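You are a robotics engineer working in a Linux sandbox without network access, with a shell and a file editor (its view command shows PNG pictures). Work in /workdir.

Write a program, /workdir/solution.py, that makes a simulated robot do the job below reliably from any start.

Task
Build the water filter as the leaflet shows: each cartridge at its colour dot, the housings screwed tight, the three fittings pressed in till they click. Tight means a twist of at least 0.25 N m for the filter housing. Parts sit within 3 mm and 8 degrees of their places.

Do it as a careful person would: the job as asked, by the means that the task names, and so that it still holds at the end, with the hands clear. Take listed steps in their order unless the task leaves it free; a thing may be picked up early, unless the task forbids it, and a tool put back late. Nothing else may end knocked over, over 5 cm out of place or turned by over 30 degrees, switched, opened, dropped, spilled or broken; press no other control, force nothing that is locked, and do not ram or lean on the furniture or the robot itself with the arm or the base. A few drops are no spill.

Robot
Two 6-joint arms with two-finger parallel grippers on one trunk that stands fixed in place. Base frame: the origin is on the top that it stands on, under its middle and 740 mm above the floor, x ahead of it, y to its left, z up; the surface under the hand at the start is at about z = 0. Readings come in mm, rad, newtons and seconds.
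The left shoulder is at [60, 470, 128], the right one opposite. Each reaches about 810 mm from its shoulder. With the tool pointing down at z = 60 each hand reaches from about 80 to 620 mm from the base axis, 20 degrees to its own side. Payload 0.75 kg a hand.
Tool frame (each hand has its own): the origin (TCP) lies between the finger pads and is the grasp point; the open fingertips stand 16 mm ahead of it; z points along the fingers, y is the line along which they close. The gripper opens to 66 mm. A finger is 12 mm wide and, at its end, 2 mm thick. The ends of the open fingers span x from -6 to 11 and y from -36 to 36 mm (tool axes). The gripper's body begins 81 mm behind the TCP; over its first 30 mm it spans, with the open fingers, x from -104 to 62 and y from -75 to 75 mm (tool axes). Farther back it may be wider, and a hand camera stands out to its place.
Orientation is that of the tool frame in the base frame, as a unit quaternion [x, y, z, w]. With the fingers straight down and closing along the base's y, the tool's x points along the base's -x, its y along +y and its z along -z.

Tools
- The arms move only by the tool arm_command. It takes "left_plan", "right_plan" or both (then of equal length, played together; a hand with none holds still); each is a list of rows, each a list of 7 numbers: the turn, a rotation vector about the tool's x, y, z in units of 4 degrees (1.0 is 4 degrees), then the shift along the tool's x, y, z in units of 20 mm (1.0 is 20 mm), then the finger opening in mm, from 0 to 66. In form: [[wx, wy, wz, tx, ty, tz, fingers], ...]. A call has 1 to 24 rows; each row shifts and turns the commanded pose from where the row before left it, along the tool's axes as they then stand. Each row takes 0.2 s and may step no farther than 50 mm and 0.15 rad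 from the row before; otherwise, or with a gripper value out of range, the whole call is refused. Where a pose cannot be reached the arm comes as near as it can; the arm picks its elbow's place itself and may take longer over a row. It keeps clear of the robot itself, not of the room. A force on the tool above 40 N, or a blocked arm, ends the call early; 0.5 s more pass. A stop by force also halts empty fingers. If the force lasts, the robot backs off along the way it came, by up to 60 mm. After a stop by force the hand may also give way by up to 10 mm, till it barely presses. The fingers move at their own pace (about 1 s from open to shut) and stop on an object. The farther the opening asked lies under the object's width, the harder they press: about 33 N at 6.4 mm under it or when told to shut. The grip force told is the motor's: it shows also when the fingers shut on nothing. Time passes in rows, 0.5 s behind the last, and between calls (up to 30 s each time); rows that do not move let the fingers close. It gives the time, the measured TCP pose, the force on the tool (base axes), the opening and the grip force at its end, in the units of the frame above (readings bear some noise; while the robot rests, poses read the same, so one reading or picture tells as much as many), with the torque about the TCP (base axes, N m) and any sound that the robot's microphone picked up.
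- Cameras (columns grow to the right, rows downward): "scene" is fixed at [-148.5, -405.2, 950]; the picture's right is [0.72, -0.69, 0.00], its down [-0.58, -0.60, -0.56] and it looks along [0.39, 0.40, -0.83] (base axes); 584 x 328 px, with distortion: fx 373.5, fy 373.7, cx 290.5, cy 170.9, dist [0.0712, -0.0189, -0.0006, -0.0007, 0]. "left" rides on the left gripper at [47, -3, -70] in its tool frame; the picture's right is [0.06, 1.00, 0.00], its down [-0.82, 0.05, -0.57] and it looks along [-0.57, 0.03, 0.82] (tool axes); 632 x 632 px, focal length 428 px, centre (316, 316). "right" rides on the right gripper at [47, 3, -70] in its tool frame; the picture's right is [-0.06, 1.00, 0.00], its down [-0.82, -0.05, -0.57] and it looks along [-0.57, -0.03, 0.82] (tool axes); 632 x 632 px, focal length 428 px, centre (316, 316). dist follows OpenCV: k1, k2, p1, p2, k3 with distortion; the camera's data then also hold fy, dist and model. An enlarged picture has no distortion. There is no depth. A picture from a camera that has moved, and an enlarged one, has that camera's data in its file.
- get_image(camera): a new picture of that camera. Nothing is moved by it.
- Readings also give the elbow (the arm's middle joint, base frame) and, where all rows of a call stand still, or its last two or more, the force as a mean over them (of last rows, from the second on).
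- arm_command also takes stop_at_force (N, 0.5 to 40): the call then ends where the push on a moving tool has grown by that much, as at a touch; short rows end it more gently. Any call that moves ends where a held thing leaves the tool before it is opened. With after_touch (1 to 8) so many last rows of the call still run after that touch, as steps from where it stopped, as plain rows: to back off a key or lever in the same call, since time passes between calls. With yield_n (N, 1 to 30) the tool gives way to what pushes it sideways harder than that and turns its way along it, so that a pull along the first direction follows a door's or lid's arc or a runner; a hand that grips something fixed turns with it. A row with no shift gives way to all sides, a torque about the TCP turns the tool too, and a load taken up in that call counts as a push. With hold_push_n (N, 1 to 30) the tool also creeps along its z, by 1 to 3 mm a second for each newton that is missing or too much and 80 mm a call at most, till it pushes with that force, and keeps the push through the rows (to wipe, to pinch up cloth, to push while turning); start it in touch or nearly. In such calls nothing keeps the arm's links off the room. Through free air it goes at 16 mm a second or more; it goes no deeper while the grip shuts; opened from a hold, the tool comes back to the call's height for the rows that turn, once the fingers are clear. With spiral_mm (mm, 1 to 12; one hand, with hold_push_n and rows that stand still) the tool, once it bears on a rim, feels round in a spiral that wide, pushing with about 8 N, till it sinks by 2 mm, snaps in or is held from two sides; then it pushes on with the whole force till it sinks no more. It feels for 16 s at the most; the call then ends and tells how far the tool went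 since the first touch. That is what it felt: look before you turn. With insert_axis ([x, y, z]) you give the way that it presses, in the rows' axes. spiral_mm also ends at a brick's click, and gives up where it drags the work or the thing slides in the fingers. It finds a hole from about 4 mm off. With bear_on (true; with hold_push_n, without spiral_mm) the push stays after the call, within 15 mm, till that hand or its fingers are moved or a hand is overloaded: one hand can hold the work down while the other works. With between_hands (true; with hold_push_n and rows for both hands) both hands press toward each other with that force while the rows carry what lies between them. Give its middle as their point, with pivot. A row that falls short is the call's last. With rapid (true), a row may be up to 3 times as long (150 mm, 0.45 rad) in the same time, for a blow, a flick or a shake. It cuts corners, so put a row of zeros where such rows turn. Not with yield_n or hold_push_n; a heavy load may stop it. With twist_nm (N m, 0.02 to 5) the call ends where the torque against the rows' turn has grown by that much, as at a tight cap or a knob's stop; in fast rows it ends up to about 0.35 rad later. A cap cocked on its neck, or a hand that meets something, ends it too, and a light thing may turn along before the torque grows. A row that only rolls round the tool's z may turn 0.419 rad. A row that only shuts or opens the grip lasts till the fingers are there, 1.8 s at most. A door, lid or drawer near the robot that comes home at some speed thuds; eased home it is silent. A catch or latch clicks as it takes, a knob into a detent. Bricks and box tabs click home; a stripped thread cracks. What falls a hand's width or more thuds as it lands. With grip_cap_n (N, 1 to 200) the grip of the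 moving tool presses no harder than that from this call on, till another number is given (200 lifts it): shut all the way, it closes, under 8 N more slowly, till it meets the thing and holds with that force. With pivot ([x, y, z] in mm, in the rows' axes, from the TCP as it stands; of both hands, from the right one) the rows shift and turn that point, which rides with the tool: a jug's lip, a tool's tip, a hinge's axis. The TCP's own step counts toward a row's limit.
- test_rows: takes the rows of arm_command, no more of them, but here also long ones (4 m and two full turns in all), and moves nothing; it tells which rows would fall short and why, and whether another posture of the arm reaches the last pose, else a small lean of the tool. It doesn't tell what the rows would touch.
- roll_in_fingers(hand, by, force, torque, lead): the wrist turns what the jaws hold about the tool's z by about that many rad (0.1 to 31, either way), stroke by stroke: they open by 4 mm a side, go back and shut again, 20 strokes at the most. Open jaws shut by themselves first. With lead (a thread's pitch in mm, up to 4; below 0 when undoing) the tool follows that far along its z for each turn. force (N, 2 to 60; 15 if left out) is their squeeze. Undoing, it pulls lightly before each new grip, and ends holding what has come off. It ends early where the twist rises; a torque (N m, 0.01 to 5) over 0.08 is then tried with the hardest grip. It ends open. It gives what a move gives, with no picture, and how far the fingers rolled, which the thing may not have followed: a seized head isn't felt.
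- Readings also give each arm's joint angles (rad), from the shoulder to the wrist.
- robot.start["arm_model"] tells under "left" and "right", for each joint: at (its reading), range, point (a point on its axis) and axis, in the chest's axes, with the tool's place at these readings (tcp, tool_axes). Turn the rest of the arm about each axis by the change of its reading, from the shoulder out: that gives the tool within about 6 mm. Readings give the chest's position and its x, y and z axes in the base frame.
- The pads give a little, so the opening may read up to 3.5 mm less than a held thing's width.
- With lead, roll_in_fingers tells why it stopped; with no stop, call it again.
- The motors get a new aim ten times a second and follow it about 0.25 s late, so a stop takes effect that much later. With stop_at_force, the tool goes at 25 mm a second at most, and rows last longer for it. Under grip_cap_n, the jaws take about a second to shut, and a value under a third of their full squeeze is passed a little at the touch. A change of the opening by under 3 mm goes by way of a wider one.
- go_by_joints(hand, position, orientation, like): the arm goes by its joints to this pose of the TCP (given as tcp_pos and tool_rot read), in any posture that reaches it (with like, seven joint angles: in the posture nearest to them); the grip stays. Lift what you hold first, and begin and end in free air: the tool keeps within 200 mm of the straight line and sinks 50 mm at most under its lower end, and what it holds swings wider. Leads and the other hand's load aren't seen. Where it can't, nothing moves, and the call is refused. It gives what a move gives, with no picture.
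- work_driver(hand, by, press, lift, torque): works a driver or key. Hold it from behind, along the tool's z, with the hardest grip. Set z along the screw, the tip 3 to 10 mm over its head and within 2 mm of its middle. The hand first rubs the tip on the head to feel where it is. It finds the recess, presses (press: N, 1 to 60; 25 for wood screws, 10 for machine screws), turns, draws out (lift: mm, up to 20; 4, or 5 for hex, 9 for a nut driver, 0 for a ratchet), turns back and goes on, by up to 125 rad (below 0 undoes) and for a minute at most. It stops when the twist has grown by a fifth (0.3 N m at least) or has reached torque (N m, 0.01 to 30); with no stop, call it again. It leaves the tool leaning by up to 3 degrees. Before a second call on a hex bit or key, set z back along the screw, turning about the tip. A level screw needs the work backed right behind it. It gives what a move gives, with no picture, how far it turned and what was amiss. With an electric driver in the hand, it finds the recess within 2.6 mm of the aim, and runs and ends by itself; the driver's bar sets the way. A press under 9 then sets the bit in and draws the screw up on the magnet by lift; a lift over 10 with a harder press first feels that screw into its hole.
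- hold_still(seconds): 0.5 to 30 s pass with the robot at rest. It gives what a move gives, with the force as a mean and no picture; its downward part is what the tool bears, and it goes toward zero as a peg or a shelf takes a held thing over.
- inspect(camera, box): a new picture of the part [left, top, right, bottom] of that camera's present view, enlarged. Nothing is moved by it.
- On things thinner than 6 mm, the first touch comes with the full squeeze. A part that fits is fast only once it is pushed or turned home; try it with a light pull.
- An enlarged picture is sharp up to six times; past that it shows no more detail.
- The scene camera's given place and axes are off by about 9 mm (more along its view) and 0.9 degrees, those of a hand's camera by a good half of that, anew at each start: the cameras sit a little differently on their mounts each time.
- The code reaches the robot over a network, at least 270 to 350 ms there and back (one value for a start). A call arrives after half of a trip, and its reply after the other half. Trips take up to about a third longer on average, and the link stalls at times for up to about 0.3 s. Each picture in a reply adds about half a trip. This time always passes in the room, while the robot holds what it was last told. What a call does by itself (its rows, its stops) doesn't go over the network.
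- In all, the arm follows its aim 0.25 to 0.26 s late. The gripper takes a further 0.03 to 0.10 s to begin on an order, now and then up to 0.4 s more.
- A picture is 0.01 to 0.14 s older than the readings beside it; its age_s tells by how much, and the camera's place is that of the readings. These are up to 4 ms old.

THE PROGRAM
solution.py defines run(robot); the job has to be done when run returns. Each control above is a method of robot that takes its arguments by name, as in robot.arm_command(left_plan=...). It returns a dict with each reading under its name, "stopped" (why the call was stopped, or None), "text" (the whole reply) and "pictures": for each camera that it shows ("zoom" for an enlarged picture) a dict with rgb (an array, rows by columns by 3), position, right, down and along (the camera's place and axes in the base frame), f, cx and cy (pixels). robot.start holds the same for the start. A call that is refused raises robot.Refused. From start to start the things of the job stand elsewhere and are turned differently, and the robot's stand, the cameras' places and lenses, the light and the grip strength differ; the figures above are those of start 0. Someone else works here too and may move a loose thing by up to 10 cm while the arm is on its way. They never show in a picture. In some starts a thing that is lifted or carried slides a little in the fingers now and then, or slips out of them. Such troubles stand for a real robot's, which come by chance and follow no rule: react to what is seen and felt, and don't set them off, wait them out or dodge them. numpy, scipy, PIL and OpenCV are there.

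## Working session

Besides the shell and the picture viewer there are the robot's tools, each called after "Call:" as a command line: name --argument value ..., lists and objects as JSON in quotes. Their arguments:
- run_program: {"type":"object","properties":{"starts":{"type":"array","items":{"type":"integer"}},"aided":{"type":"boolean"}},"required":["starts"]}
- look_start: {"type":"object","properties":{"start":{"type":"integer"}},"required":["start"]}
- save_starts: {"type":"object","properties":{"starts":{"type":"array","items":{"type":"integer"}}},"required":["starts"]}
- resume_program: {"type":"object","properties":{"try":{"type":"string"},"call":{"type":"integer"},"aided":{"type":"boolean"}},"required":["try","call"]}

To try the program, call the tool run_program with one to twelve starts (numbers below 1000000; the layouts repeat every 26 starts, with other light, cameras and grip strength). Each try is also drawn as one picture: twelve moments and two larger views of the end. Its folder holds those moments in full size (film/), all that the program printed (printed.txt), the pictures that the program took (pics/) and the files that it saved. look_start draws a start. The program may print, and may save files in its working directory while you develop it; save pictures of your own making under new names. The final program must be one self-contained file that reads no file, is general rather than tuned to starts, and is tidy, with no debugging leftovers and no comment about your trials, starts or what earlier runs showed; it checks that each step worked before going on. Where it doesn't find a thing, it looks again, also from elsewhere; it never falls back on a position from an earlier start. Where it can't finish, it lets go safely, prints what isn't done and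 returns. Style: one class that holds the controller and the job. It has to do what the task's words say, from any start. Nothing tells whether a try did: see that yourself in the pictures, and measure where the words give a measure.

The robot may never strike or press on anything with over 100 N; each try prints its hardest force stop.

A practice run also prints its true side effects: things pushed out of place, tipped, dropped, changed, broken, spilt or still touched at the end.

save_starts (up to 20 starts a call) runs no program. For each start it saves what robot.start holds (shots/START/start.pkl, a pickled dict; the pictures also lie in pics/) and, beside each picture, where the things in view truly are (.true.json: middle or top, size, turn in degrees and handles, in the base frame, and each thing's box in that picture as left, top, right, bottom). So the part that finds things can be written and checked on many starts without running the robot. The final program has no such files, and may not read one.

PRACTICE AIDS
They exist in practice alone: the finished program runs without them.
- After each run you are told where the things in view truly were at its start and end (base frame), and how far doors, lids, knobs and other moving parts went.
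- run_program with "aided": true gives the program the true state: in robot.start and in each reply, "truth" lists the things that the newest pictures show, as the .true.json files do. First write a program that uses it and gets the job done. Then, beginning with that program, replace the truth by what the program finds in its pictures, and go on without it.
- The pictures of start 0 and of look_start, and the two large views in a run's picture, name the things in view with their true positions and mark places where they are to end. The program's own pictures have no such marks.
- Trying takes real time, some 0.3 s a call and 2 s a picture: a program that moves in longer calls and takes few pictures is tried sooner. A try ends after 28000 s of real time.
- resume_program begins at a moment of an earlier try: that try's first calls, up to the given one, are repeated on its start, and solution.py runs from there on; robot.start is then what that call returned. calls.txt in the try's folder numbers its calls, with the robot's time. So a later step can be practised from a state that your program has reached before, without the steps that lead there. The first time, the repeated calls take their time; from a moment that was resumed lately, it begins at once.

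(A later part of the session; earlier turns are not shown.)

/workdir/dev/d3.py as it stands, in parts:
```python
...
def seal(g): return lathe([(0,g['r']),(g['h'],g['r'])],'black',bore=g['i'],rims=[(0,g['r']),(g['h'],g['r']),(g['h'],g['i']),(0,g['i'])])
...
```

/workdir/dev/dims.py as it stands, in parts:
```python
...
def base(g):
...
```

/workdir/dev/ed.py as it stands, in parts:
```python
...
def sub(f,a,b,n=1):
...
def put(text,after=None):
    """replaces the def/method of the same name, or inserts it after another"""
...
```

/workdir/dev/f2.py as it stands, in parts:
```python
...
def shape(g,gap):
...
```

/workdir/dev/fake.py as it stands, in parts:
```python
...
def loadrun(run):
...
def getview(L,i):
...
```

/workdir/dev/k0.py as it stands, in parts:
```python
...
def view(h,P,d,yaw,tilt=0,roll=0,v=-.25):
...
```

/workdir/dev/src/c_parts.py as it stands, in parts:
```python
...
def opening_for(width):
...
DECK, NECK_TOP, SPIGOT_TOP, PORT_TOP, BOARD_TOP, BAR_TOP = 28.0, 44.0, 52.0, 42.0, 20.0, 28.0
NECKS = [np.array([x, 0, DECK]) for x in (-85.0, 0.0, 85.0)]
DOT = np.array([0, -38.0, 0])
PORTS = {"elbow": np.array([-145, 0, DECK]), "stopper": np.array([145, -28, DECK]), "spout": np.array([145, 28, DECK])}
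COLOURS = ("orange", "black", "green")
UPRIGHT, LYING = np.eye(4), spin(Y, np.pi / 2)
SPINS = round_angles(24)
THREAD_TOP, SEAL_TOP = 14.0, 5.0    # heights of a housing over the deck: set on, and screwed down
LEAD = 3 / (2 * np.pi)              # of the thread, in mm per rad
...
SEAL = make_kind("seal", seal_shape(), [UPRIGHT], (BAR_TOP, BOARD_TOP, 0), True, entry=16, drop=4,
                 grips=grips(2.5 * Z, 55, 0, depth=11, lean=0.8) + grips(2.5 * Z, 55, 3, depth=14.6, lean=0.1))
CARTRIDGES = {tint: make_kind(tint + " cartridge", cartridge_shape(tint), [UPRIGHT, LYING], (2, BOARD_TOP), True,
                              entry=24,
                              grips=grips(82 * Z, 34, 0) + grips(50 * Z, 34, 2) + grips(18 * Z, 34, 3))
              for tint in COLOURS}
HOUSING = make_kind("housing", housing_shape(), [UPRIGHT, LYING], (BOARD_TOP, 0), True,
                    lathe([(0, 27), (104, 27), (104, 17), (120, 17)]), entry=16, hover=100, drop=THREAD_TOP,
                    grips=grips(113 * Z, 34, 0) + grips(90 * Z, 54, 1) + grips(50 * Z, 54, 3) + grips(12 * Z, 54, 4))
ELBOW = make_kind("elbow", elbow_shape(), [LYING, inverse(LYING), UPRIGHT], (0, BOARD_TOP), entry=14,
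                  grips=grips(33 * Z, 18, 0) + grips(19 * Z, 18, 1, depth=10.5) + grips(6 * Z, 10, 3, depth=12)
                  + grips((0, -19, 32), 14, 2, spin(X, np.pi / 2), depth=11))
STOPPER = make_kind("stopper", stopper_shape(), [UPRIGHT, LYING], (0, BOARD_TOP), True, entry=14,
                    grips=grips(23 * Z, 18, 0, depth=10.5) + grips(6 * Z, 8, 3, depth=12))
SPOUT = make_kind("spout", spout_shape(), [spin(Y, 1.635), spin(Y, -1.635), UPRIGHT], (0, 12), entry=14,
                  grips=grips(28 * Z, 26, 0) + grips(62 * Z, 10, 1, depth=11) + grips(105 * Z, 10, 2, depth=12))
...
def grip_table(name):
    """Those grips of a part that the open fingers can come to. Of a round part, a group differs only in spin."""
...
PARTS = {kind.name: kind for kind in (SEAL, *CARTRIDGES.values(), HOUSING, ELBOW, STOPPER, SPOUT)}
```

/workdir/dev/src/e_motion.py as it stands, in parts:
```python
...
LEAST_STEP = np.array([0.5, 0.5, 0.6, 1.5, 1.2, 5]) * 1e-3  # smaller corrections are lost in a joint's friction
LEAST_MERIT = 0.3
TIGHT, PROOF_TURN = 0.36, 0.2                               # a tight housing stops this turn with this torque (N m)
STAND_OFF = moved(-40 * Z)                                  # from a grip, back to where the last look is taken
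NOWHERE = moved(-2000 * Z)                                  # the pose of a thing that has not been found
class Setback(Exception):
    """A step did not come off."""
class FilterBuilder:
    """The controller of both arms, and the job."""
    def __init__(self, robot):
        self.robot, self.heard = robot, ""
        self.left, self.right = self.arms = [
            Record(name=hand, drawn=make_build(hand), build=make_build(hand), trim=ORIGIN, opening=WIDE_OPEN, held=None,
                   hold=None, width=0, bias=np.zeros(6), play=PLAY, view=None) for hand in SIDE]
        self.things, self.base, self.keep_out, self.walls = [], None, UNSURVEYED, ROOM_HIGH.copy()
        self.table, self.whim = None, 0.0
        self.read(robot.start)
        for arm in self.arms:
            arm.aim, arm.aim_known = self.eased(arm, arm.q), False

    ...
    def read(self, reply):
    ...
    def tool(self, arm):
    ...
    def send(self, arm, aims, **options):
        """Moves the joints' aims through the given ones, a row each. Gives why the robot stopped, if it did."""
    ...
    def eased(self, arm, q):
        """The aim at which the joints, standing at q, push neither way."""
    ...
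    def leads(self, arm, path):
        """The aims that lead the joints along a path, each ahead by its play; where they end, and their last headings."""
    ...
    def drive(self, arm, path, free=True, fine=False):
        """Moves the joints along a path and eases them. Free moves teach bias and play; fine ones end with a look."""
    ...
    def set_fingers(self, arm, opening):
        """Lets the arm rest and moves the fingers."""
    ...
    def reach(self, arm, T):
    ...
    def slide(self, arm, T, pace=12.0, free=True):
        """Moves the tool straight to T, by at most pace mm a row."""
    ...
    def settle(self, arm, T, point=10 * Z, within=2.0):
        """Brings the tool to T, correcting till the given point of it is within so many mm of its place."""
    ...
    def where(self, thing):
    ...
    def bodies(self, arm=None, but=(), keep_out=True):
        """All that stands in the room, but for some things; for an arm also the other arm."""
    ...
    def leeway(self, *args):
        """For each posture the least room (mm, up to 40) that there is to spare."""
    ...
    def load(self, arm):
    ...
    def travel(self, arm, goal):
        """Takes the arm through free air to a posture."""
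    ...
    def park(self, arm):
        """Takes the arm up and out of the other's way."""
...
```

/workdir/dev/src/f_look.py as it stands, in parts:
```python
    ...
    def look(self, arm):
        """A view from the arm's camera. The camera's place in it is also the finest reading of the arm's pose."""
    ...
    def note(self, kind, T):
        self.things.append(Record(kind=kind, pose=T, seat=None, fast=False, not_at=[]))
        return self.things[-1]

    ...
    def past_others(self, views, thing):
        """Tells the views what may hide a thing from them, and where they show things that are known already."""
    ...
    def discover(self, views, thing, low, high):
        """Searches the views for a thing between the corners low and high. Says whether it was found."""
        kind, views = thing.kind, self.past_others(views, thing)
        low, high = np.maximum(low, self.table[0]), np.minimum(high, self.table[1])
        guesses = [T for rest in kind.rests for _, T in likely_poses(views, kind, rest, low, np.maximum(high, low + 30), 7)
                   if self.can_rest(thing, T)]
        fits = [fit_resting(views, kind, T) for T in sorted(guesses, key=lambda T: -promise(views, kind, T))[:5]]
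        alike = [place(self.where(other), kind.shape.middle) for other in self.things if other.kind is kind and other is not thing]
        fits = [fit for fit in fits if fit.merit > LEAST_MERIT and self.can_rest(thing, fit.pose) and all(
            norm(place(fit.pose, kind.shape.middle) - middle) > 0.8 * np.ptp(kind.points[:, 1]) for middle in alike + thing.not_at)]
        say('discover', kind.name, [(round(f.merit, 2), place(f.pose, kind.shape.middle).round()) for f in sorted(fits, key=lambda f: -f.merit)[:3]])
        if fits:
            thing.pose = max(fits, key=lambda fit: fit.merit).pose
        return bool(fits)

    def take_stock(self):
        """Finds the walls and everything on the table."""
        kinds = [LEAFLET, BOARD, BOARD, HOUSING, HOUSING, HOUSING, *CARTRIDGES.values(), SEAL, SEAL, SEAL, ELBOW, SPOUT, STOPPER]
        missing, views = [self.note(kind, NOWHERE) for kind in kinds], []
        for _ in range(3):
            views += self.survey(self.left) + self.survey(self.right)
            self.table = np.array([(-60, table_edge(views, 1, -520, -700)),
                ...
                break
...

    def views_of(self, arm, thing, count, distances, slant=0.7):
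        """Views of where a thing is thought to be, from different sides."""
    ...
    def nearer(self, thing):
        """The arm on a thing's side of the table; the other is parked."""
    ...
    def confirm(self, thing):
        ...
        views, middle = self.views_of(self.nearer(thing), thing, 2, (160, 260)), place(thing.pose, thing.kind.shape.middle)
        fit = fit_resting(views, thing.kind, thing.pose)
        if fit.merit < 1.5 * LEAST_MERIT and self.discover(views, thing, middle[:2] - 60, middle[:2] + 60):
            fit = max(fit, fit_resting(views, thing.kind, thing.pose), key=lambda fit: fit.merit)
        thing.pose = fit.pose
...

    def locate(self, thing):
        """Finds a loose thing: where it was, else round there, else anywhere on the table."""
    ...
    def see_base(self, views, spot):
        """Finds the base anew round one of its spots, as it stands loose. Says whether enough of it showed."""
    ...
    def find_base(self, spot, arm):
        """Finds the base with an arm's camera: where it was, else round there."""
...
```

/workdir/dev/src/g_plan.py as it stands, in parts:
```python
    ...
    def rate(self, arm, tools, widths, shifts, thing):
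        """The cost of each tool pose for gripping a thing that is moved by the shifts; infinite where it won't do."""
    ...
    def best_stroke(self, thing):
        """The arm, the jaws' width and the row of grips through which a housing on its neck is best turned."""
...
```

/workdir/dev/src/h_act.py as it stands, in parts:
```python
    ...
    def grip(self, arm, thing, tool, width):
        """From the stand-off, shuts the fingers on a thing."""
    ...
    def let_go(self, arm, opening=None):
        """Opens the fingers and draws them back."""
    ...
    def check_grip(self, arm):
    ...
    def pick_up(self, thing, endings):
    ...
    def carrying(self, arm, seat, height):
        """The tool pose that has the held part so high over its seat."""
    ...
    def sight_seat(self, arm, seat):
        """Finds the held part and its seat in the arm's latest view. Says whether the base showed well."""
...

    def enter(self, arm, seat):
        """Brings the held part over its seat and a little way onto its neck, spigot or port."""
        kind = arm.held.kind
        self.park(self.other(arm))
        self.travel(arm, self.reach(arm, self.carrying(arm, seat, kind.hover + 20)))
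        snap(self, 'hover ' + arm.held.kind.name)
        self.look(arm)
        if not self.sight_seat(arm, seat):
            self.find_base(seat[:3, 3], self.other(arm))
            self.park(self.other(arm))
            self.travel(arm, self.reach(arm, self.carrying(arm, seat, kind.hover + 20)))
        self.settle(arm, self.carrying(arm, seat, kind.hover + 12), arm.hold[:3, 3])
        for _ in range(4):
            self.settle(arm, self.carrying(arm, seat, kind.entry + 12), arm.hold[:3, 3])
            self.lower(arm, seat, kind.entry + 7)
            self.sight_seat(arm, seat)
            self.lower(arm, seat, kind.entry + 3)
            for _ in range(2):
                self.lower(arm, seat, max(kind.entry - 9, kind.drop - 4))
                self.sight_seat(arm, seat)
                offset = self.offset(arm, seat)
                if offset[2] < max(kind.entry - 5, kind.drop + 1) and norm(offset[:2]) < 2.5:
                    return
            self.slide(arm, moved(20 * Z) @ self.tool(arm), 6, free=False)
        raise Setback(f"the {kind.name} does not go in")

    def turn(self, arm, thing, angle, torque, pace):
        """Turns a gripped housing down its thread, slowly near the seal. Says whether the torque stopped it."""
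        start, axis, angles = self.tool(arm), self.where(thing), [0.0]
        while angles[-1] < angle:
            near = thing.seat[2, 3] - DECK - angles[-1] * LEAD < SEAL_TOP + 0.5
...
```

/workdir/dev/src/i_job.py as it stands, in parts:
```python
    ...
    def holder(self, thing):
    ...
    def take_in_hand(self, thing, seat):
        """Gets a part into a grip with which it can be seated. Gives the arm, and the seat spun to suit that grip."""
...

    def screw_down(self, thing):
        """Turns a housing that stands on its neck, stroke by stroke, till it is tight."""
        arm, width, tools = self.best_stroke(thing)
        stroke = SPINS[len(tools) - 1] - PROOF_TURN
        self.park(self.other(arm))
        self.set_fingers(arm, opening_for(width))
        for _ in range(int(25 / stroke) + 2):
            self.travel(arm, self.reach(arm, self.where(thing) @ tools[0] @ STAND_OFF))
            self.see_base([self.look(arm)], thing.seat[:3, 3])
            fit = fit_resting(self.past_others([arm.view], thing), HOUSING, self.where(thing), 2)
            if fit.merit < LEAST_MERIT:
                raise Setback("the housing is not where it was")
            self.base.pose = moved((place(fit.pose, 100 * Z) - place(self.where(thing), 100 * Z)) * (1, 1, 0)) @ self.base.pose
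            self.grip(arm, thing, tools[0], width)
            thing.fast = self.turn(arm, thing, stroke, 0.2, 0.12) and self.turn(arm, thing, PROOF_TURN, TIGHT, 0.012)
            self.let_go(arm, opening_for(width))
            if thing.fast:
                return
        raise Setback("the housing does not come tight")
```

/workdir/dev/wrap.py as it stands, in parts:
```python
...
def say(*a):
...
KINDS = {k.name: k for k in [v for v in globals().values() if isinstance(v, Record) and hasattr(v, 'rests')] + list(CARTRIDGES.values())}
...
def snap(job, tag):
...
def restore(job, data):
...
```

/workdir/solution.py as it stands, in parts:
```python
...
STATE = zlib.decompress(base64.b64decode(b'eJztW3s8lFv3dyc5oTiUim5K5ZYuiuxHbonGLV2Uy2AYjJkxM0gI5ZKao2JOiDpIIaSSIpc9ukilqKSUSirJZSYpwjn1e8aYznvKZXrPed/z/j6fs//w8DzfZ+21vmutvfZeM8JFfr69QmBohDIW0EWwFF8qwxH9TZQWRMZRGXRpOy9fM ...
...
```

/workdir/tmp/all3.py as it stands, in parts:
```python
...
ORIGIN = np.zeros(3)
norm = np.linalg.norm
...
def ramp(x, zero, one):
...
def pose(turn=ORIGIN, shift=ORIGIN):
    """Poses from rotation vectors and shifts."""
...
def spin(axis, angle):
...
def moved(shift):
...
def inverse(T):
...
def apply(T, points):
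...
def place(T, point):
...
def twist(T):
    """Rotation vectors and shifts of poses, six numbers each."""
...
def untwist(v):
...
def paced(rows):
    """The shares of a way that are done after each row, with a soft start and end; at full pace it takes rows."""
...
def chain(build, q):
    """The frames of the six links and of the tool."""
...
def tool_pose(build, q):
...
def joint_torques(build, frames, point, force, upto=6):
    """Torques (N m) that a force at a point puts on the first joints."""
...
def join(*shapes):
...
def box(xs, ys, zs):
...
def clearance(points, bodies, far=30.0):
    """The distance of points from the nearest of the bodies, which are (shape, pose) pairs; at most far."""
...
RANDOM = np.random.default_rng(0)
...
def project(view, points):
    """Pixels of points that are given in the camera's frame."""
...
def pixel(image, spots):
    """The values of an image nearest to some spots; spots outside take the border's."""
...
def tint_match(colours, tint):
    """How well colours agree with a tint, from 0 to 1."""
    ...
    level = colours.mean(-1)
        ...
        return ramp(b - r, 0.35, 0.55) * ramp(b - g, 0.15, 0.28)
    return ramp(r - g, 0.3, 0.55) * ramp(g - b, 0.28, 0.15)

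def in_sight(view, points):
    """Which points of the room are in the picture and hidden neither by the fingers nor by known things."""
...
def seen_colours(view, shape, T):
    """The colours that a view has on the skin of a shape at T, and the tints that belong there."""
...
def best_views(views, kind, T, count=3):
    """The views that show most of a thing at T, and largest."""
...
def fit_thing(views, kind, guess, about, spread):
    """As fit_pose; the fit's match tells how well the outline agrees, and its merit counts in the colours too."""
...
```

```bash
cd /workdir/dev; W=130 ./ev '' 'base \[|at grip| base m|lowered to (21|17)' | sed -n '/^.483/,$p' | head -90
```

```text
[483] fit#72 elbow m0.57 t0.71 q0.70 n119 [-0.6 1.4 -2.] true-[-3.5 -1.6 1.1]
[483] grips [0 13] [17, 71] [0 0] inf
[483] pick right 14 cost 2.13 16.50 lean 0.18 [0. 0. 45.]
[486] fit#73 elbow m0.74 t0.72 q0.65 n71 [0.3 -0.3 -1.] true-[-3.9 -1.2 2.1]
[490] gap 12.80 of 14
[491] SNAP pass elbow
[496] fit#74 elbow m0.56 t0.80 q0.79 n53 [-0.9 -0.8 0.3] true-[-2.3 -1.4 1.2]
[496] hold [0.41 -2.42 0.46 0.2 0.16 -1.69]
[498] fit#75 elbow m0.65 t0.74 q0.72 n58 [0. -1.5 -0.] true-[-2.3 0.3 1.4]
[498] hold [0.41 1.02 1.14 -1.56 0.34 -0.38]
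[501] gap 16.50 of 18
[507] SNAP hover elbow
[508] fit#76 elbow m0.14 t0.85 q0.86 n51 [-0.6 0.4 1.2] true-[-1.4 -1.4 1.3]
[508] hold [-0. -0.85 -0. -0.7 -0. -1.16]
[508] offset [7.1 -1.34 37.93] tilt [-1.31 -0.15 1.01]
[517] fit#80 elbow m0.14 t0.84 q0.82 n51 [-0. 0. -0.] true-[-1.7 -0.8 1.6]
[517] hold [0.01 0.03 -0.04 0.02 -0. -0.04]
[517] offset [-0.28 -0.33 23.82] tilt [0.18 0.22 0.34]
[521] lowered to 5 [-0.47 -0.09 11.38] [-2.3 4.6 3.5]
[521] fit#82 elbow m0.13 t0.82 q0.85 n47 [-0. 0. 0.] true-[-1.4 -1.2 0.9]
[521] hold [0.04 0.05 -0.01 -0.03 0.03 -0.03]
[521] offset [-0.4 -0.25 11.09] tilt [-0.27 0.97 0.87]
[523] lowered to 5 [-0.26 -0.19 10.89] [-3. 4.3 5.3]
[523] fit#84 elbow m0.13 t0.82 q0.87 n47 [-0. 0. 0.] true-[-1.4 -1.6 1.1]
[523] hold [0.01 0.04 0.03 -0.01 0.01 -0.]
[523] offset [-0.28 -0.56 11.06] tilt [-0.63 1.21 1.]
[530] fit#86 elbow m0.15 t0.86 q0.86 n51 [0.1 -0.1 0.] true-[-2. -1.2 1.1]
[530] hold [0.01 -0.03 -0.06 -0.05 -0.01 0.09]
[530] offset [0.18 0.69 24.15] tilt [-0.24 0.62 1.15]
[534] lowered to 5 [-0.86 -0.5 11.31] [-2.3 4.5 2.8]
[534] fit#88 elbow m0.12 t0.82 q0.85 n47 [-0. 0. -0.] true-[-2. -0.8 1.8]
[534] hold [0.01 0.07 -0. -0.01 0. -0.03]
[534] offset [-0.26 -0.75 11.11] tilt [-1.22 0.15 0.38]
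[536] lowered to 5 [0.01 -1.04 10.87] [-3.4 3.8 4.4]
[536] fit#90 elbow m0.12 t0.79 q0.82 n47 [-0.2 0.1 0.] true-[-2.3 -1.2 1.]
[536] hold [-0.07 0.21 0.12 -0.04 -0.03 -0.15]
[536] offset [-0.14 -1.78 10.73] tilt [-1.3 0.35 0.82]
[541] fit#92 elbow m0.14 t0.85 q0.86 n51 [0.1 -0.1 0.1] true-[-1.5 -1.5 1.3]
[541] hold [0.06 -0.07 -0.07 -0.08 0.04 0.13]
[541] offset [0.56 0.76 19.85] tilt [-0.02 0.28 0.78]
[545] lowered to 5 [-1.39 -0.72 12.22] [0. -1.1 1.2]
[545] fit#94 elbow m0.13 t0.87 q0.88 n47 [-0.1 0. -0.] true-[-2.3 -0.9 0.8]
[545] hold [-0.02 0.01 -0. 0.03 -0.02 -0.05]
[545] offset [-1.59 -0.53 12.17] tilt [-0.85 -0.32 -0.35]
[547] lowered to 5 [0.02 -0.39 4.77] [0.9 -0.3 -0.8]
[547] fit#96 elbow m0.10 t0.86 q0.89 n41 [0. -0. 0.] true-[-2.2 -1.5 1.2]
[547] hold [0.05 -0.09 -0.07 -0.02 0.03 0.02]
[547] offset [0.15 -1.2 4.87] tilt [-0.7 0.13 0.06]
[547] SNAP in elbow
[549] lowered to -3 [-0.18 -1.51 1.48] [-1.7 1.6 2.1]
[552] TRUTH [[354, -110, 51]]
[552] SNAP before stopper
[558] fit#98 stopper m0.72 t0.81 q0.75 n113 [-0.7 0.6 -0.8] true-[-2.8 -1.3 1.6]
[558] grips [41 122] [96, 0] [21 0] 5.39
[558] pick left 18 cost 0.93 5.39 lean 45.03 [0. 0. 45.]
[563] fit#99 stopper m0.54 t0.77 q0.74 n60 [0.5 -0.8 -0.1] true-[-3.2 -0.5 1.7]
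[570] gap 16.60 of 18
[573] SNAP hover stopper
[574] fit#100 stopper m0.24 t0.83 q0.84 n39 [0.4 -0.8 -0.3] true-[-3.7 -0.2 0.5]
[574] hold [0.48 -0.51 -0.42 -0.24 0.15 0.76]
[574] offset [0.38 4.22 31.24] tilt [-0.55 0.02 0.28]
[583] fit#103 stopper m0.21 t0.80 q0.85 n39 [-0.1 0.1 -0.] true-[-3.7 -1.1 0.7]
[583] hold [0.05 0.25 -0.05 0.01 0.02 -0.05]
[583] offset [0.29 0.67 19.98] tilt [0.12 0.01 -0.16]
[587] lowered to 5 [-0.87 -1.23 6.8] [0. -0.3 0.5]
[587] fit#105 stopper m0.15 t0.75 q0.80 n34 [-0. -0.1 -0.] true-[-3.8 -0.2 0.9]
[587] hold [0.13 -0.15 -0.15 -0.01 -0.01 0.06]
[587] offset [-1.12 -1.66 6.7] tilt [-0.98 0.18 0.55]
[587] SNAP in stopper
[588] robot: heard: snap
[589] lowered to -3 [-1.21 -2.08 -0.41] [-1.8 1.9 2.2]
[592] TRUTH [[523, 125, 44]]
[592] SNAP before spout
[597] fit#107 spout m0.60 t0.66 q0.62 n334 [0.4 0.4 -0.2] true-[-3.5 -1.7 1.6]
[597] grips [0 21] [159, 0] [0 0] inf
[597] pick right 26 cost 0.06 11.91 lean 11.76 [0. 0. 45.]
[600] fit#108 spout m0.81 t0.81 q0.81 n182 [0.3 -0.2 -0.6] true-[-3.8 -1.5 2.2]
[604] gap 24.90 of 26
[605] SNAP pass spout
[609] fit#109 spout m0.86 t0.82 q0.82 n140 [-0.4 -0.9 -0.3] true-[-1.7 -3. 1.4]
[609] hold [0.71 0.33 -0.57 0.75 0.12 -0.74]
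[611] fit#110 spout m0.77 t0.83 q0.82 n158 [0.8 -0.3 -0.1] true-[-2.5 -1.7 1.4]
[611] hold [0.03 0.43 0.4 -0.75 -0.28 -0.87]
[618] gap 9.00 of 10
[624] SNAP hover spout
[625] fit#111 spout m0.77 t0.78 q0.81 n122 [-0.5 -0.9 -1.6] true-[-2.8 -1.9 1.]
[625] hold [0.1 -0.39 -0.04 -0.21 0.03 1.88]
[625] offset [-3.29 1.74 36.39] tilt [-0.53 0.6 -0.1]
[640] fit#114 spout m0.76 t0.78 q0.80 n122 [-0.1 -0.1 -0.] true-[-3.2 -1.7 1.1]
[640] hold [-0.04 0.07 0.03 -0.05 0. 0.1]
```

```bash
cd /workdir/dev; W=130 ./ev '' 'base \[|at grip| base m|lowered to (21|17)' | sed -n '/^.380/,/^.479/p' | grep fit; python - <<'E'
import cv2
im=cv2.imread('/workdir/runs/025_start25/film.png'); cv2.imwrite('/workdir/tmp/a.png',im[600:])
E
```

```text
[386] fit#68 elbow m0.00 t0.00 q0.00 n157 [-0.2 -0. 0.] true-[-78.6 25.8 -0.3]
[386] fit#69 elbow m0.53 t0.66 q0.57 n111 [-0.5 0. -0.7] true-[-3.9 -0.4 1.9]
[390] fit#70 elbow m0.65 t0.77 q0.76 n62 [-0.4 0.8 -0.6] true-[-3.4 -1.2 2.6]
[403] fit#71 elbow m0.00 t0.03 q0.04 n10 [0.2 -0.4 -0.] true-[-244.6 -203.3 -1.]
```

View /workdir/tmp/a.png

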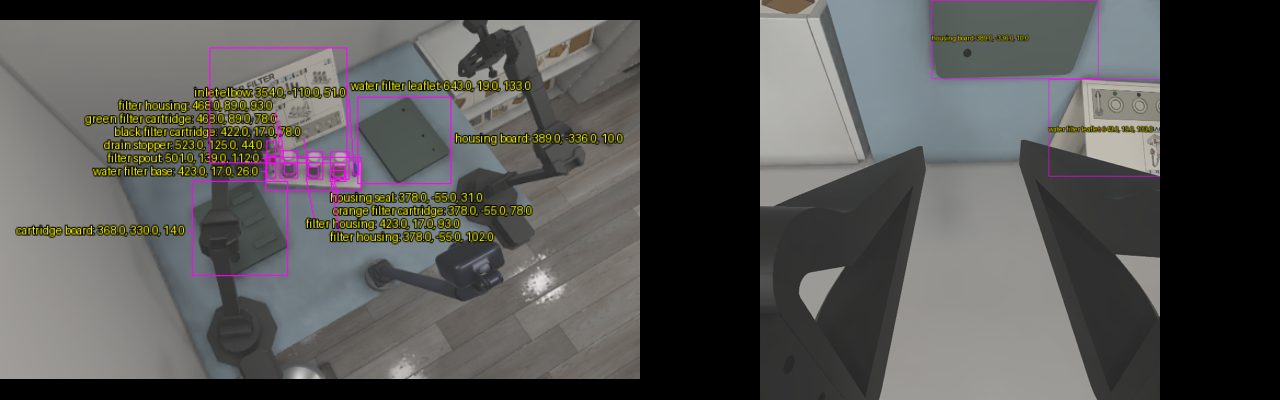

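```bash
cd /workdir/dev; W=130 ./ev '' | sed -n '/^.640/,$p' ; cat > c1.py <<'E'
from fake import *
for run,ks in (('025_start25',(69,72,73,76,96,98,99,100,105)),('020_start2',(40,42))):
  L=loadrun(run)
  for k in ks:
    f=L['fits'][k]; v=getview(L,f['views'][0]); c,t=seen_colours(v,KINDS[f['kind']].shape,f['pose']); r,g,b=np.log(c+8).T
    print(k,f['kind'],np.median(c,0).round(),'r-g',np.percentile(r-g,(20,50,80)),'g-b',np.percentile(g-b,(20,50,80)))
E
python c1.py
```

```text
[640] lowered to 21 [-0.17 1.41 20.03] [-0.1 0.2 -1.6]
[640] offset [-0.1 1.35 19.66] tilt [0.01 -0.07 0.05]
[642] lowered to 17 [1.03 -0.53 13.97] [3. -2.7 -1.8]
[644] lowered to 5 [-0.78 -2.08 8.76] [2.9 -2.3 -0.1]
[644] offset [-0.92 -2.2 8.88] tilt [-0.57 0.17 0.53]
[644] SNAP in spout
[645] robot: heard: snap
[646] lowered to -3 [-0.9 -2.97 -0.55] [0.3 -0.1 -1.]
[649] TRUTH [[501, 139, 112]]
[649] SNAP end
69 elbow [ 68.  91. 134.] r-g [-0.31 -0.26 -0.16] g-b [-0.38 -0.35 -0.26]
72 elbow [ 65.  88. 130.] r-g [-0.29 -0.24 -0.14] g-b [-0.36 -0.33 -0.23]
73 elbow [ 63.  88. 129.] r-g [-0.32 -0.29 -0.24] g-b [-0.37 -0.36 -0.32]
76 elbow [59. 69. 88.] r-g [-0.12 -0.08 -0.01] g-b [-0.25 -0.2  -0.05]
96 elbow [59. 64. 80.] r-g [-0.11 -0.08 -0.03] g-b [-0.23 -0.19 -0.13]
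98 stopper [164.  85.  81.] r-g [0.61 0.65 0.69] g-b [0.03 0.05 0.06]
99 stopper [136.  73.  70.] r-g [0.27 0.5  0.67] g-b [-0.01  0.03  0.05]
100 stopper [84. 55. 54.] r-g [0.19 0.32 0.4 ] g-b [0.02 0.03 0.05]
105 stopper [78. 52. 51.] r-g [0.17 0.27 0.37] g-b [0.01 0.02 0.03]
40 green cartridge [ 73. 115.  81.] r-g [-0.42 -0.42 -0.38] g-b [0.3  0.33 0.33]
42 green cartridge [60. 78. 59.] r-g [-0.24 -0.23 -0.2 ] g-b [0.22 0.25 0.25]
```

```bash
cd /workdir/dev; python - <<'E'
from ed import *
sub('d_','ramp(r - g, 0.3, 0.55) * ramp(g - b, 0.28, 0.15)','ramp(r - g, 0.2, 0.45) * ramp(g - b, 0.25, 0.12)')
put('''
def fit_resting(views, kind, guess, reach=4.0, askew=False):
    """Fits a thing that rests within about reach mm of the guess. One that has fallen may lie askew on something."""
    size, lean = norm(kind.shape.high - kind.shape.low), 0.025 * reach if kind is SPOUT else 0.006
    yaw = 0.001 if kind.is_round and abs(guess[2, 2]) > 0.9 else min(3 * reach / size, 0.3)
    views, middle = best_views(views, kind, guess), moved(place(guess, kind.shape.middle))
    fit = fit_thing(views, kind, guess, middle, (lean, lean, yaw, reach, reach, 1 + lean * size / 3))
    for _ in range(2 * askew):
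        leaning = fit_thing(views, kind, fit.pose, middle, (reach / 25, reach / 25, yaw, reach, reach, reach))
        fit = leaning if leaning.merit > fit.merit + 0.08 else fit
    return fit
''')
sub('f_','fits = [fit_resting(views, kind, T) for T','fits = [fit_resting(views, kind, T, askew=thing.fallen) for T')
sub('f_','fit = fit_resting(views, thing.kind, thing.pose)\n','fit = fit_resting(views, thing.kind, thing.pose, askew=True)\n')
sub('f_','fit_resting(views, thing.kind, thing.pose), key','fit_resting(views, thing.kind, thing.pose, askew=True), key')
sub('f_','fast=False, not_at=[]','fast=False, fallen=False, not_at=[]')
sub('f_','''        for _ in range(2):
            views, thing.not_at = self.survey''','''        thing.fallen = True
        for _ in range(2):
            views, thing.not_at = self.survey''')
put('''
    def read_dots(self):
        """The colours of the dots at the three necks."""
        votes = np.zeros((len(NECKS), len(COLOURS)))
        for _ in range(4):
            arm = self.nearer(self.base)
            self.find_base(ORIGIN, arm)
            for k, neck in enumerate(NECKS):
                points = apply(self.base.pose, neck + DOT + box((-2, 0, 2), (-2, 0, 2), (0,)))
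                seen = in_sight(arm.view, points)
                colours = pixel(arm.view.image, project(arm.view, apply(inverse(arm.view.camera), points)))
                votes[k] += [(tint_match(colours, colour) * seen).mean() for colour in COLOURS]
            say('dots', votes.round(1).tolist())
            *_, second, best = sorted((votes[range(3), order].sum(), order) for order in itertools.permutations(range(3)))
            if best[0] > second[0] + 0.7:
                return [COLOURS[k] for k in best[1]]
        raise Setback("the colour dots cannot be read")
''',after='find_base')
put('''
    def examine(self, thing, seat):
        """Looks from two sides at a part that has been put in. Gives its twist from the seat; None if it isn't there."""
        views = self.views_of(self.nearer(thing), thing, 2, (150, 260), 0.9)
        if not self.see_base(views, seat[:3, 3]):
            self.find_base(seat[:3, 3], self.nearer(thing))
        T = self.where(thing)
        fits = [fit_thing(self.past_others(views, thing), thing.kind, T, T, (lean, lean, 0.001 if thing.kind.is_round else 0.1, 1.5, 1.5, rise))
                for lean, rise in ((0.02, 1.5), (0.1, 6))]
        fit = fits[1] if fits[1].match > fits[0].match + 0.05 else fits[0]
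        say('examined', thing.kind.name, twist(inverse(self.base.pose @ seat) @ fit.pose) * [57, 57, 57, 1, 1, 1], fit.match, fit.merit)
        return twist(inverse(self.base.pose @ seat) @ fit.pose) if fit.match > 0.4 else None
''',after='read_dots')
put('''
    def lower(self, arm, seat, height, sway=0.0):
        """Lowers the held part to a height over its seat.

        The wrist, which has the least play, centres the part first, and may sway it in circles to find the opening.
        """
        miss, frames = self.offset(arm, seat), chain(arm.build, arm.q)
        lever = 1000 * joint_torques(arm.build, frames, self.where(arm.held)[:3, 3], self.base.pose[:3, :2].T) * WRIST
        steering = np.linalg.solve(lever.T @ lever + 900 * np.eye(6), lever.T).T
        centred, shares = arm.q - miss[:2] @ steering, paced(16 if sway else abs(miss[2] - height) / 3)
        down = self.reach(arm, moved(np.outer(shares, (height - miss[2]) * Z)) @ tool_pose(arm.build, centred))
        circles = sway * spin(Z, 6 * np.pi * shares)[:, :2, 0] * ramp(shares, 1, 0.9)[:, None]
        self.drive(arm, [centred, *(down + circles @ steering)], height > arm.held.kind.entry + 1, fine=True)
        say('lowered to', height, self.offset(arm, seat), arm.force, 'sway' * bool(sway))
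''')
sub('e_','LEAST_MERIT = 0.3\n','WRIST = np.array([0, 0, 0, 1, 1, 0])\nLEAST_MERIT = 0.3\n')
put('''
    def enter(self, arm, seat):
        """Brings the held part over its seat and a little way onto its neck, spigot or port."""
        kind = arm.held.kind
        self.park(self.other(arm))
        self.travel(arm, self.reach(arm, self.carrying(arm, seat, kind.hover + 20)))
        snap(self, 'hover ' + arm.held.kind.name)
        self.look(arm)
        if not self.sight_seat(arm, seat):
            self.find_base(seat[:3, 3], self.other(arm))
            self.park(self.other(arm))
            self.travel(arm, self.reach(arm, self.carrying(arm, seat, kind.hover + 20)))
        self.settle(arm, self.carrying(arm, seat, kind.hover + 12), arm.hold[:3, 3])
        for _ in range(3):
            self.settle(arm, self.carrying(arm, seat, kind.entry + 12), arm.hold[:3, 3])
            self.lower(arm, seat, kind.entry + 7)
            self.sight_seat(arm, seat)
            if self.skew(arm, seat) > 0.06 or norm(self.offset(arm, seat)[:2]) > 4:
                continue
            self.lower(arm, seat, kind.entry + 3)
            for sway in (0, 1.2, 2.0):
                self.lower(arm, seat, max(kind.entry - 9, kind.drop - 4), sway)
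                self.sight_seat(arm, seat)
                offset = self.offset(arm, seat)
                if offset[2] < max(kind.entry - 5, kind.drop + 1) and norm(offset[:2]) < 3 and self.skew(arm, seat) < 0.1:
                    return
                self.slide(arm, moved(3 * Z) @ self.tool(arm), free=False)
            self.slide(arm, moved(17 * Z) @ self.tool(arm), 6, free=False)
        raise Setback(f"the {kind.name} does not go in")
''')
put('''
    def skew(self, arm, seat):
        """The angle by which the held part is turned from its seat."""
        turn = twist(inverse(self.base.pose @ seat) @ self.where(arm.held))
        return norm(turn[:2] if arm.held.kind.is_round else turn[:3])
''',after='offset')
put('''
    def turn(self, arm, thing, angle):
        """Turns a gripped housing down its thread, slowly near the seal. Says whether a torque stopped it."""
        start, axis, height, angles = self.tool(arm), self.where(thing), thing.seat[2, 3] - DECK, [0.0]
        while angles[-1] < angle:
            angles.append(min(angles[-1] + (0.03 if height - angles[-1] * LEAD < SEAL_TOP + 0.3 else 0.12), angle))
        angles = np.array(angles)
        path = self.reach(arm, axis @ pose(np.outer(-angles, Z), np.outer(-2 - angles * LEAD, Z)) @ inverse(axis) @ start)
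        aims = self.leads(arm, path)[0]
        stopped = self.send(arm, aims[:2]) or self.send(arm, aims[2:], twist_nm=0.2)
        turned = angles[norm(path - arm.q, axis=1).argmin()]
        thing.seat = moved(-min(turned * LEAD, height - SEAL_TOP) * Z) @ thing.seat
        say('turned', turned, 'of', angle, 'height', thing.seat[2, 3] - DECK, arm.force, arm.torque, arm.gap)
        return stopped is not None
''')
put('''
    def tighten(self, arm, thing, torque):
        """Bears on a gripped housing and twists it on in small steps. Says whether it stood up to the torque."""
        start, axis, angle = self.tool(arm), self.where(thing), 0.01
        ends = self.reach(arm, axis @ pose(np.outer((0, -PROOF_TURN), Z), -3 * Z) @ inverse(axis) @ start)
        lead = np.clip((ends[1] - arm.q) / 0.005, -1, 1) * arm.play
        while angle < PROOF_TURN:
            if self.send(arm, [self.eased(arm, ends[0] + angle / PROOF_TURN * (ends[1] - ends[0])) + lead] * 5):
                break
            say('proof', angle, arm.force, arm.torque, arm.gap)
            if arm.torque[2] > torque:
                return True
            angle += np.clip((torque - arm.torque[2]) / 6, 0.012, 0.05)
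        return False
''',after='turn')
put('''
    def put_down(self, arm):
        """Lays the held part on a free spot of the table."""
        thing, count = arm.held, 1500
        spots = moved(RANDOM.uniform((100, -450, 0), (480, 450, 0), (count, 3))) @ spin(Z, RANDOM.choice(SPINS, count))
        spots = spots @ RANDOM.choice(thing.kind.rests, count) @ spin(Z, RANDOM.choice(SPINS, count) * thing.kind.is_round)
        points = apply(spots, thing.kind.points)
        spots = moved(np.outer(0.5 - points[..., 2].min(1), Z)) @ spots
        room = clearance(apply(spots, thing.kind.points[::5]), self.bodies(but=[thing]), 70.0).min(1)
        spots, room = spots[room > 20], room[room > 20]
        costs = self.rate(arm, spots @ inverse(arm.hold), np.full(len(spots), arm.width), [45 * Z], thing) - room / 15
        if not (costs < np.inf).any():
            raise Setback(f"there is no place to put the {thing.kind.name} down")
        T = spots[costs.argmin()] @ inverse(arm.hold)
        self.park(self.other(arm))
        self.travel(arm, self.reach(arm, moved(45 * Z) @ T))
        self.slide(arm, moved(10 * Z) @ T)
        self.slide(arm, T, 3, free=False)
        self.let_go(arm)
''',after='pick_up')
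put('''
    def screw_down(self, thing):
        """Turns a housing that stands on its neck, stroke by stroke, till it is tight."""
        arm, width, tools = self.best_stroke(thing)
        stroke, frictions = SPINS[len(tools) - 1] - PROOF_TURN / 2, [0.1]
        self.park(self.other(arm))
        self.set_fingers(arm, opening_for(width))
        for _ in range(int(22 / stroke) + 4):
            self.travel(arm, self.reach(arm, self.where(thing) @ tools[0] @ STAND_OFF))
            self.see_base([self.look(arm)], thing.seat[:3, 3])
            fit = fit_resting(self.past_others([arm.view], thing), HOUSING, self.where(thing), 2)
            if fit.match < LEAST_MERIT:
                raise Setback("the housing is not where it was")
            self.base.pose = moved(place(fit.pose - self.where(thing), 100 * Z) * (1, 1, 0)) @ self.base.pose
            self.grip(arm, thing, tools[0], width)
            if self.turn(arm, thing, stroke) or arm.torque[2] > np.median(frictions) + 0.2:
                thing.fast = self.tighten(arm, thing, np.median(frictions) + TIGHT)
            else:
                frictions.append(arm.torque[2])
            self.let_go(arm, opening_for(width))
            if thing.fast:
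                return
        raise Setback("the housing does not come tight")
''')
sub('e_','TIGHT, PROOF_TURN = 0.36, 0.2                               # a tight housing stops this turn with this torque (N m)','TIGHT, PROOF_TURN = 0.34, 0.3                               # a tight housing gives this torque (N m) within this turn')
open('src/i_job.py','a').write('''
    def press_home(self, arm, seat):
        """Presses the held fitting into its port, harder each time. Says whether it clicked."""
        for height in (-3, -6, -9, -12):
            if "snap" not in self.heard and "click" not in self.heard:
                self.lower(arm, seat, height, 1.2 * (height < -7))
        return "snap" in self.heard or "click" in self.heard

    def put_in(self, thing, seat):
        """Fetches a part, puts it on its seat and lets go."""
        arm, seat = self.take_in_hand(thing, seat)
        self.heard = ""
        self.enter(arm, seat)
        snap(self, 'in ' + thing.kind.name)
        if thing.kind.name in PORTS:
            thing.fast = self.press_home(arm, seat)
        elif thing.kind is not HOUSING:
            self.lower(arm, seat, thing.kind.drop - 2)
            if self.offset(arm, seat)[2] > thing.kind.drop + 3:
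                self.lower(arm, seat, thing.kind.drop - 3, 1.5)
        self.sight_seat(arm, seat)
        if not thing.fast and self.offset(arm, seat)[2] > thing.kind.drop + 5:
            raise Setback(f"the {thing.kind.name} sticks")
        thing.seat = moved(THREAD_TOP * Z) @ seat if thing.kind is HOUSING else seat
        self.let_go(arm)

    def check_seat(self, thing):
        """Makes sure that a part sits where it was put. If not, it counts as loose again."""
        miss = self.examine(thing, thing.seat)
        if miss is None or norm(miss[:3]) > 0.1 or norm(miss[3:]) > 2.6:
            miss = self.examine(thing, thing.seat)
        if miss is not None and norm(miss[:3]) < 0.12 and norm(miss[3:5]) < 2.8:
            if abs(miss[5]) < 2.5 and (thing.fast or thing.kind.name not in PORTS):
                return
            if thing.kind is HOUSING:
                thing.seat, thing.fast = moved(miss[5] * Z) @ thing.seat, False
                return
        thing.pose = self.where(thing) @ (UPRIGHT if miss is None else untwist(miss))
        thing.seat, thing.fast, thing.fallen = None, False, True
        raise Setback(f"the {thing.kind.name} does not sit right")

    def recover(self):
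        """After a setback, notes what has been lost and draws the hands away from the work."""
        for arm in self.arms:
            with contextlib.suppress(Setback):
                if arm.held:
                    self.check_grip(arm)
            for _ in range(7):
                if self.leeway(arm, arm.q, arm.gap, self.bodies(arm), self.load(arm), 2)[0] > 8:
                    break
                with contextlib.suppress(Setback):
                    self.slide(arm, moved(20 * Z) @ self.tool(arm), 6, free=False)

    def make_room(self, thing):
        """Moves the loose part that lies nearest to a thing, if it is close enough to be in the way."""
        points = apply(thing.pose, thing.kind.points)
        room, other = min(((clearance(points, [(other.kind.solid, other.pose)], 99.0).min(), other) for other in self.things
                           if other.kind.name in PARTS and other.seat is None and other is not thing and other.pose is not NOWHERE),
                          key=lambda pair: pair[0], default=(99, None))
        if room < 50:
            self.locate(other)
            self.pick_up(other, {arm.name: grip_table(other.kind.name).costs for arm in self.arms})
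            self.put_down(self.holder(other))

    def install(self, thing, seat):
        """Puts a part in its place and makes it fast. After a setback it tries again, and in other ways."""
        for attempt in range(ATTEMPTS):
            self.whim = min(attempt, 3.0)
            try:
                for arm in self.arms:
                    if arm.held and (arm.held is not thing or attempt % 3 == 0):
                        self.put_down(arm)
                if attempt > 1 and thing.seat is None and not self.holder(thing):
                    self.make_room(thing)
                if thing.seat is None:
                    self.put_in(thing, seat)
                self.check_seat(thing)
                if thing.kind is HOUSING and not thing.fast:
                    snap(self, 'screw')
                    self.screw_down(thing)
                    self.check_seat(thing)
                if thing.fast or thing.kind is not HOUSING:
                    return
            except (Setback, self.robot.Refused) as setback:
                print("Setback:", setback)
                say('SETBACK', setback)
                snap(self, 'setback')
                self.recover()
        raise Setback(f"the {thing.kind.name} could not be put in")

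    def prepare(self):
        """Calibrates the arms, finds the things and gives the steps of the leaflet as (part, seat) pairs."""
        for step in (self.calibrate, self.take_stock, self.read_dots):
            for attempts_left in (2, 1, 0):
                try:
                    colours = step()
                    break
                except Setback as setback:
                    print("Setback:", setback)
                    if not attempts_left:
                        raise
        kinds = [SEAL] * 3 + [CARTRIDGES[colour] for colour in colours] + [HOUSING] * 3 + [ELBOW, STOPPER, SPOUT]
        return list(zip(kinds, moved(NECKS * 3 + list(PORTS.values()))))

    def build(self):
        """Does the whole job. Whatever comes of it, the hands end empty and clear of the work."""
        try:
            self.steps = self.steps or self.prepare()
            while self.steps:
                kind, seat = self.steps[0]
                snap(self, 'before ' + kind.name)
                spare = [thing for thing in self.things if thing.kind is kind and thing.seat is None]
                self.install(min(spare, key=lambda thing: norm(thing.pose[:3, 3] - self.base.pose[:3, 3])), seat)
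                del self.steps[0]
        except Setback as setback:
            print("Giving up:", setback)
            print("Not done:", ", ".join(kind.name for kind, _ in self.steps) or "everything")
        for arm in self.arms:
            for step in (self.put_down, self.put_down, self.let_go):
                with contextlib.suppress(Setback):
                    if arm.held:
                        step(arm)
            with contextlib.suppress(Setback):
                self.park(arm)


def run(robot):
    FilterBuilder(robot).build()
''')
sub('e_','self.table, self.whim = None, 0.0','self.table, self.whim, self.steps = None, 0.0, []')
sub('f_','''        missing, views = [self.note(kind, NOWHERE) for kind in kinds], []''','''        self.things = [self.base]
        missing, views = [self.note(kind, NOWHERE) for kind in kinds], []''')
E
cat > m6.py <<'E'
def verdict(job):
    """true end state, in the base's frame (aided runs)"""
    job.robot.get_image(camera='scene'); tr=job.robot.truth
    if not tr: return
    yaw=lambda t:[v for k,v in t.items() if 'turn' in k][0]
    b=[t for t in tr if t['name']=='water filter base'][0]; B=inverse(pose(np.radians(yaw(b))*Z,np.multiply(b['centre'],(1,1,0))))
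    say('END',[(t['name'].split()[0][:3]+t['name'].split()[-1][:3],*place(B,t['centre']).round().astype(int).tolist(),int(yaw(t)-yaw(b))%360) for t in tr if not any(w in t['name'] for w in('base','board','leaflet'))])
def main(job):
    if STATE: restore(job,STATE); job.read(job.robot.start); [job.look(a) for a in job.arms]
    job.build(); verdict(job)
E
python build.py m6.py; cat ../runs/020_start2/printed.txt | head -3; python - <<'E'
import pickle
L=pickle.load(open('/workdir/runs/025_start25/log.pkl','rb')); print(L['calls'][587]['r'].keys(), L['calls'][586]['r']['truth'][0])
E
```

```text
1870 lines
the housing does not go in
there is no free way for the left arm
there is no free way for the left arm
dict_keys(['stopped', 'clock', 'left_tcp_pos', 'left_tool_rot', 'left_contact_force', 'left_ft_torque', 'left_finger_gap', 'left_finger_force', 'left_joint angles', 'left_elbow', 'right_tcp_pos', 'right_tool_rot', 'right_contact_force', 'right_ft_torque', 'right_finger_gap', 'right_finger_force', 'right_joint angles', 'right_elbow', "left joints allow a turn about the tool's z of", 'chest position', 'chest axes', 'heard', 'truth']) {'name': 'water filter base', 'centre': [423.0, 17.0, 26.0], 'size': [330.0, 100.0, 52.0], 'yaw': 58.0, 'tilt': 0, 'foot_top_z': [0.0, 52.0]}
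```

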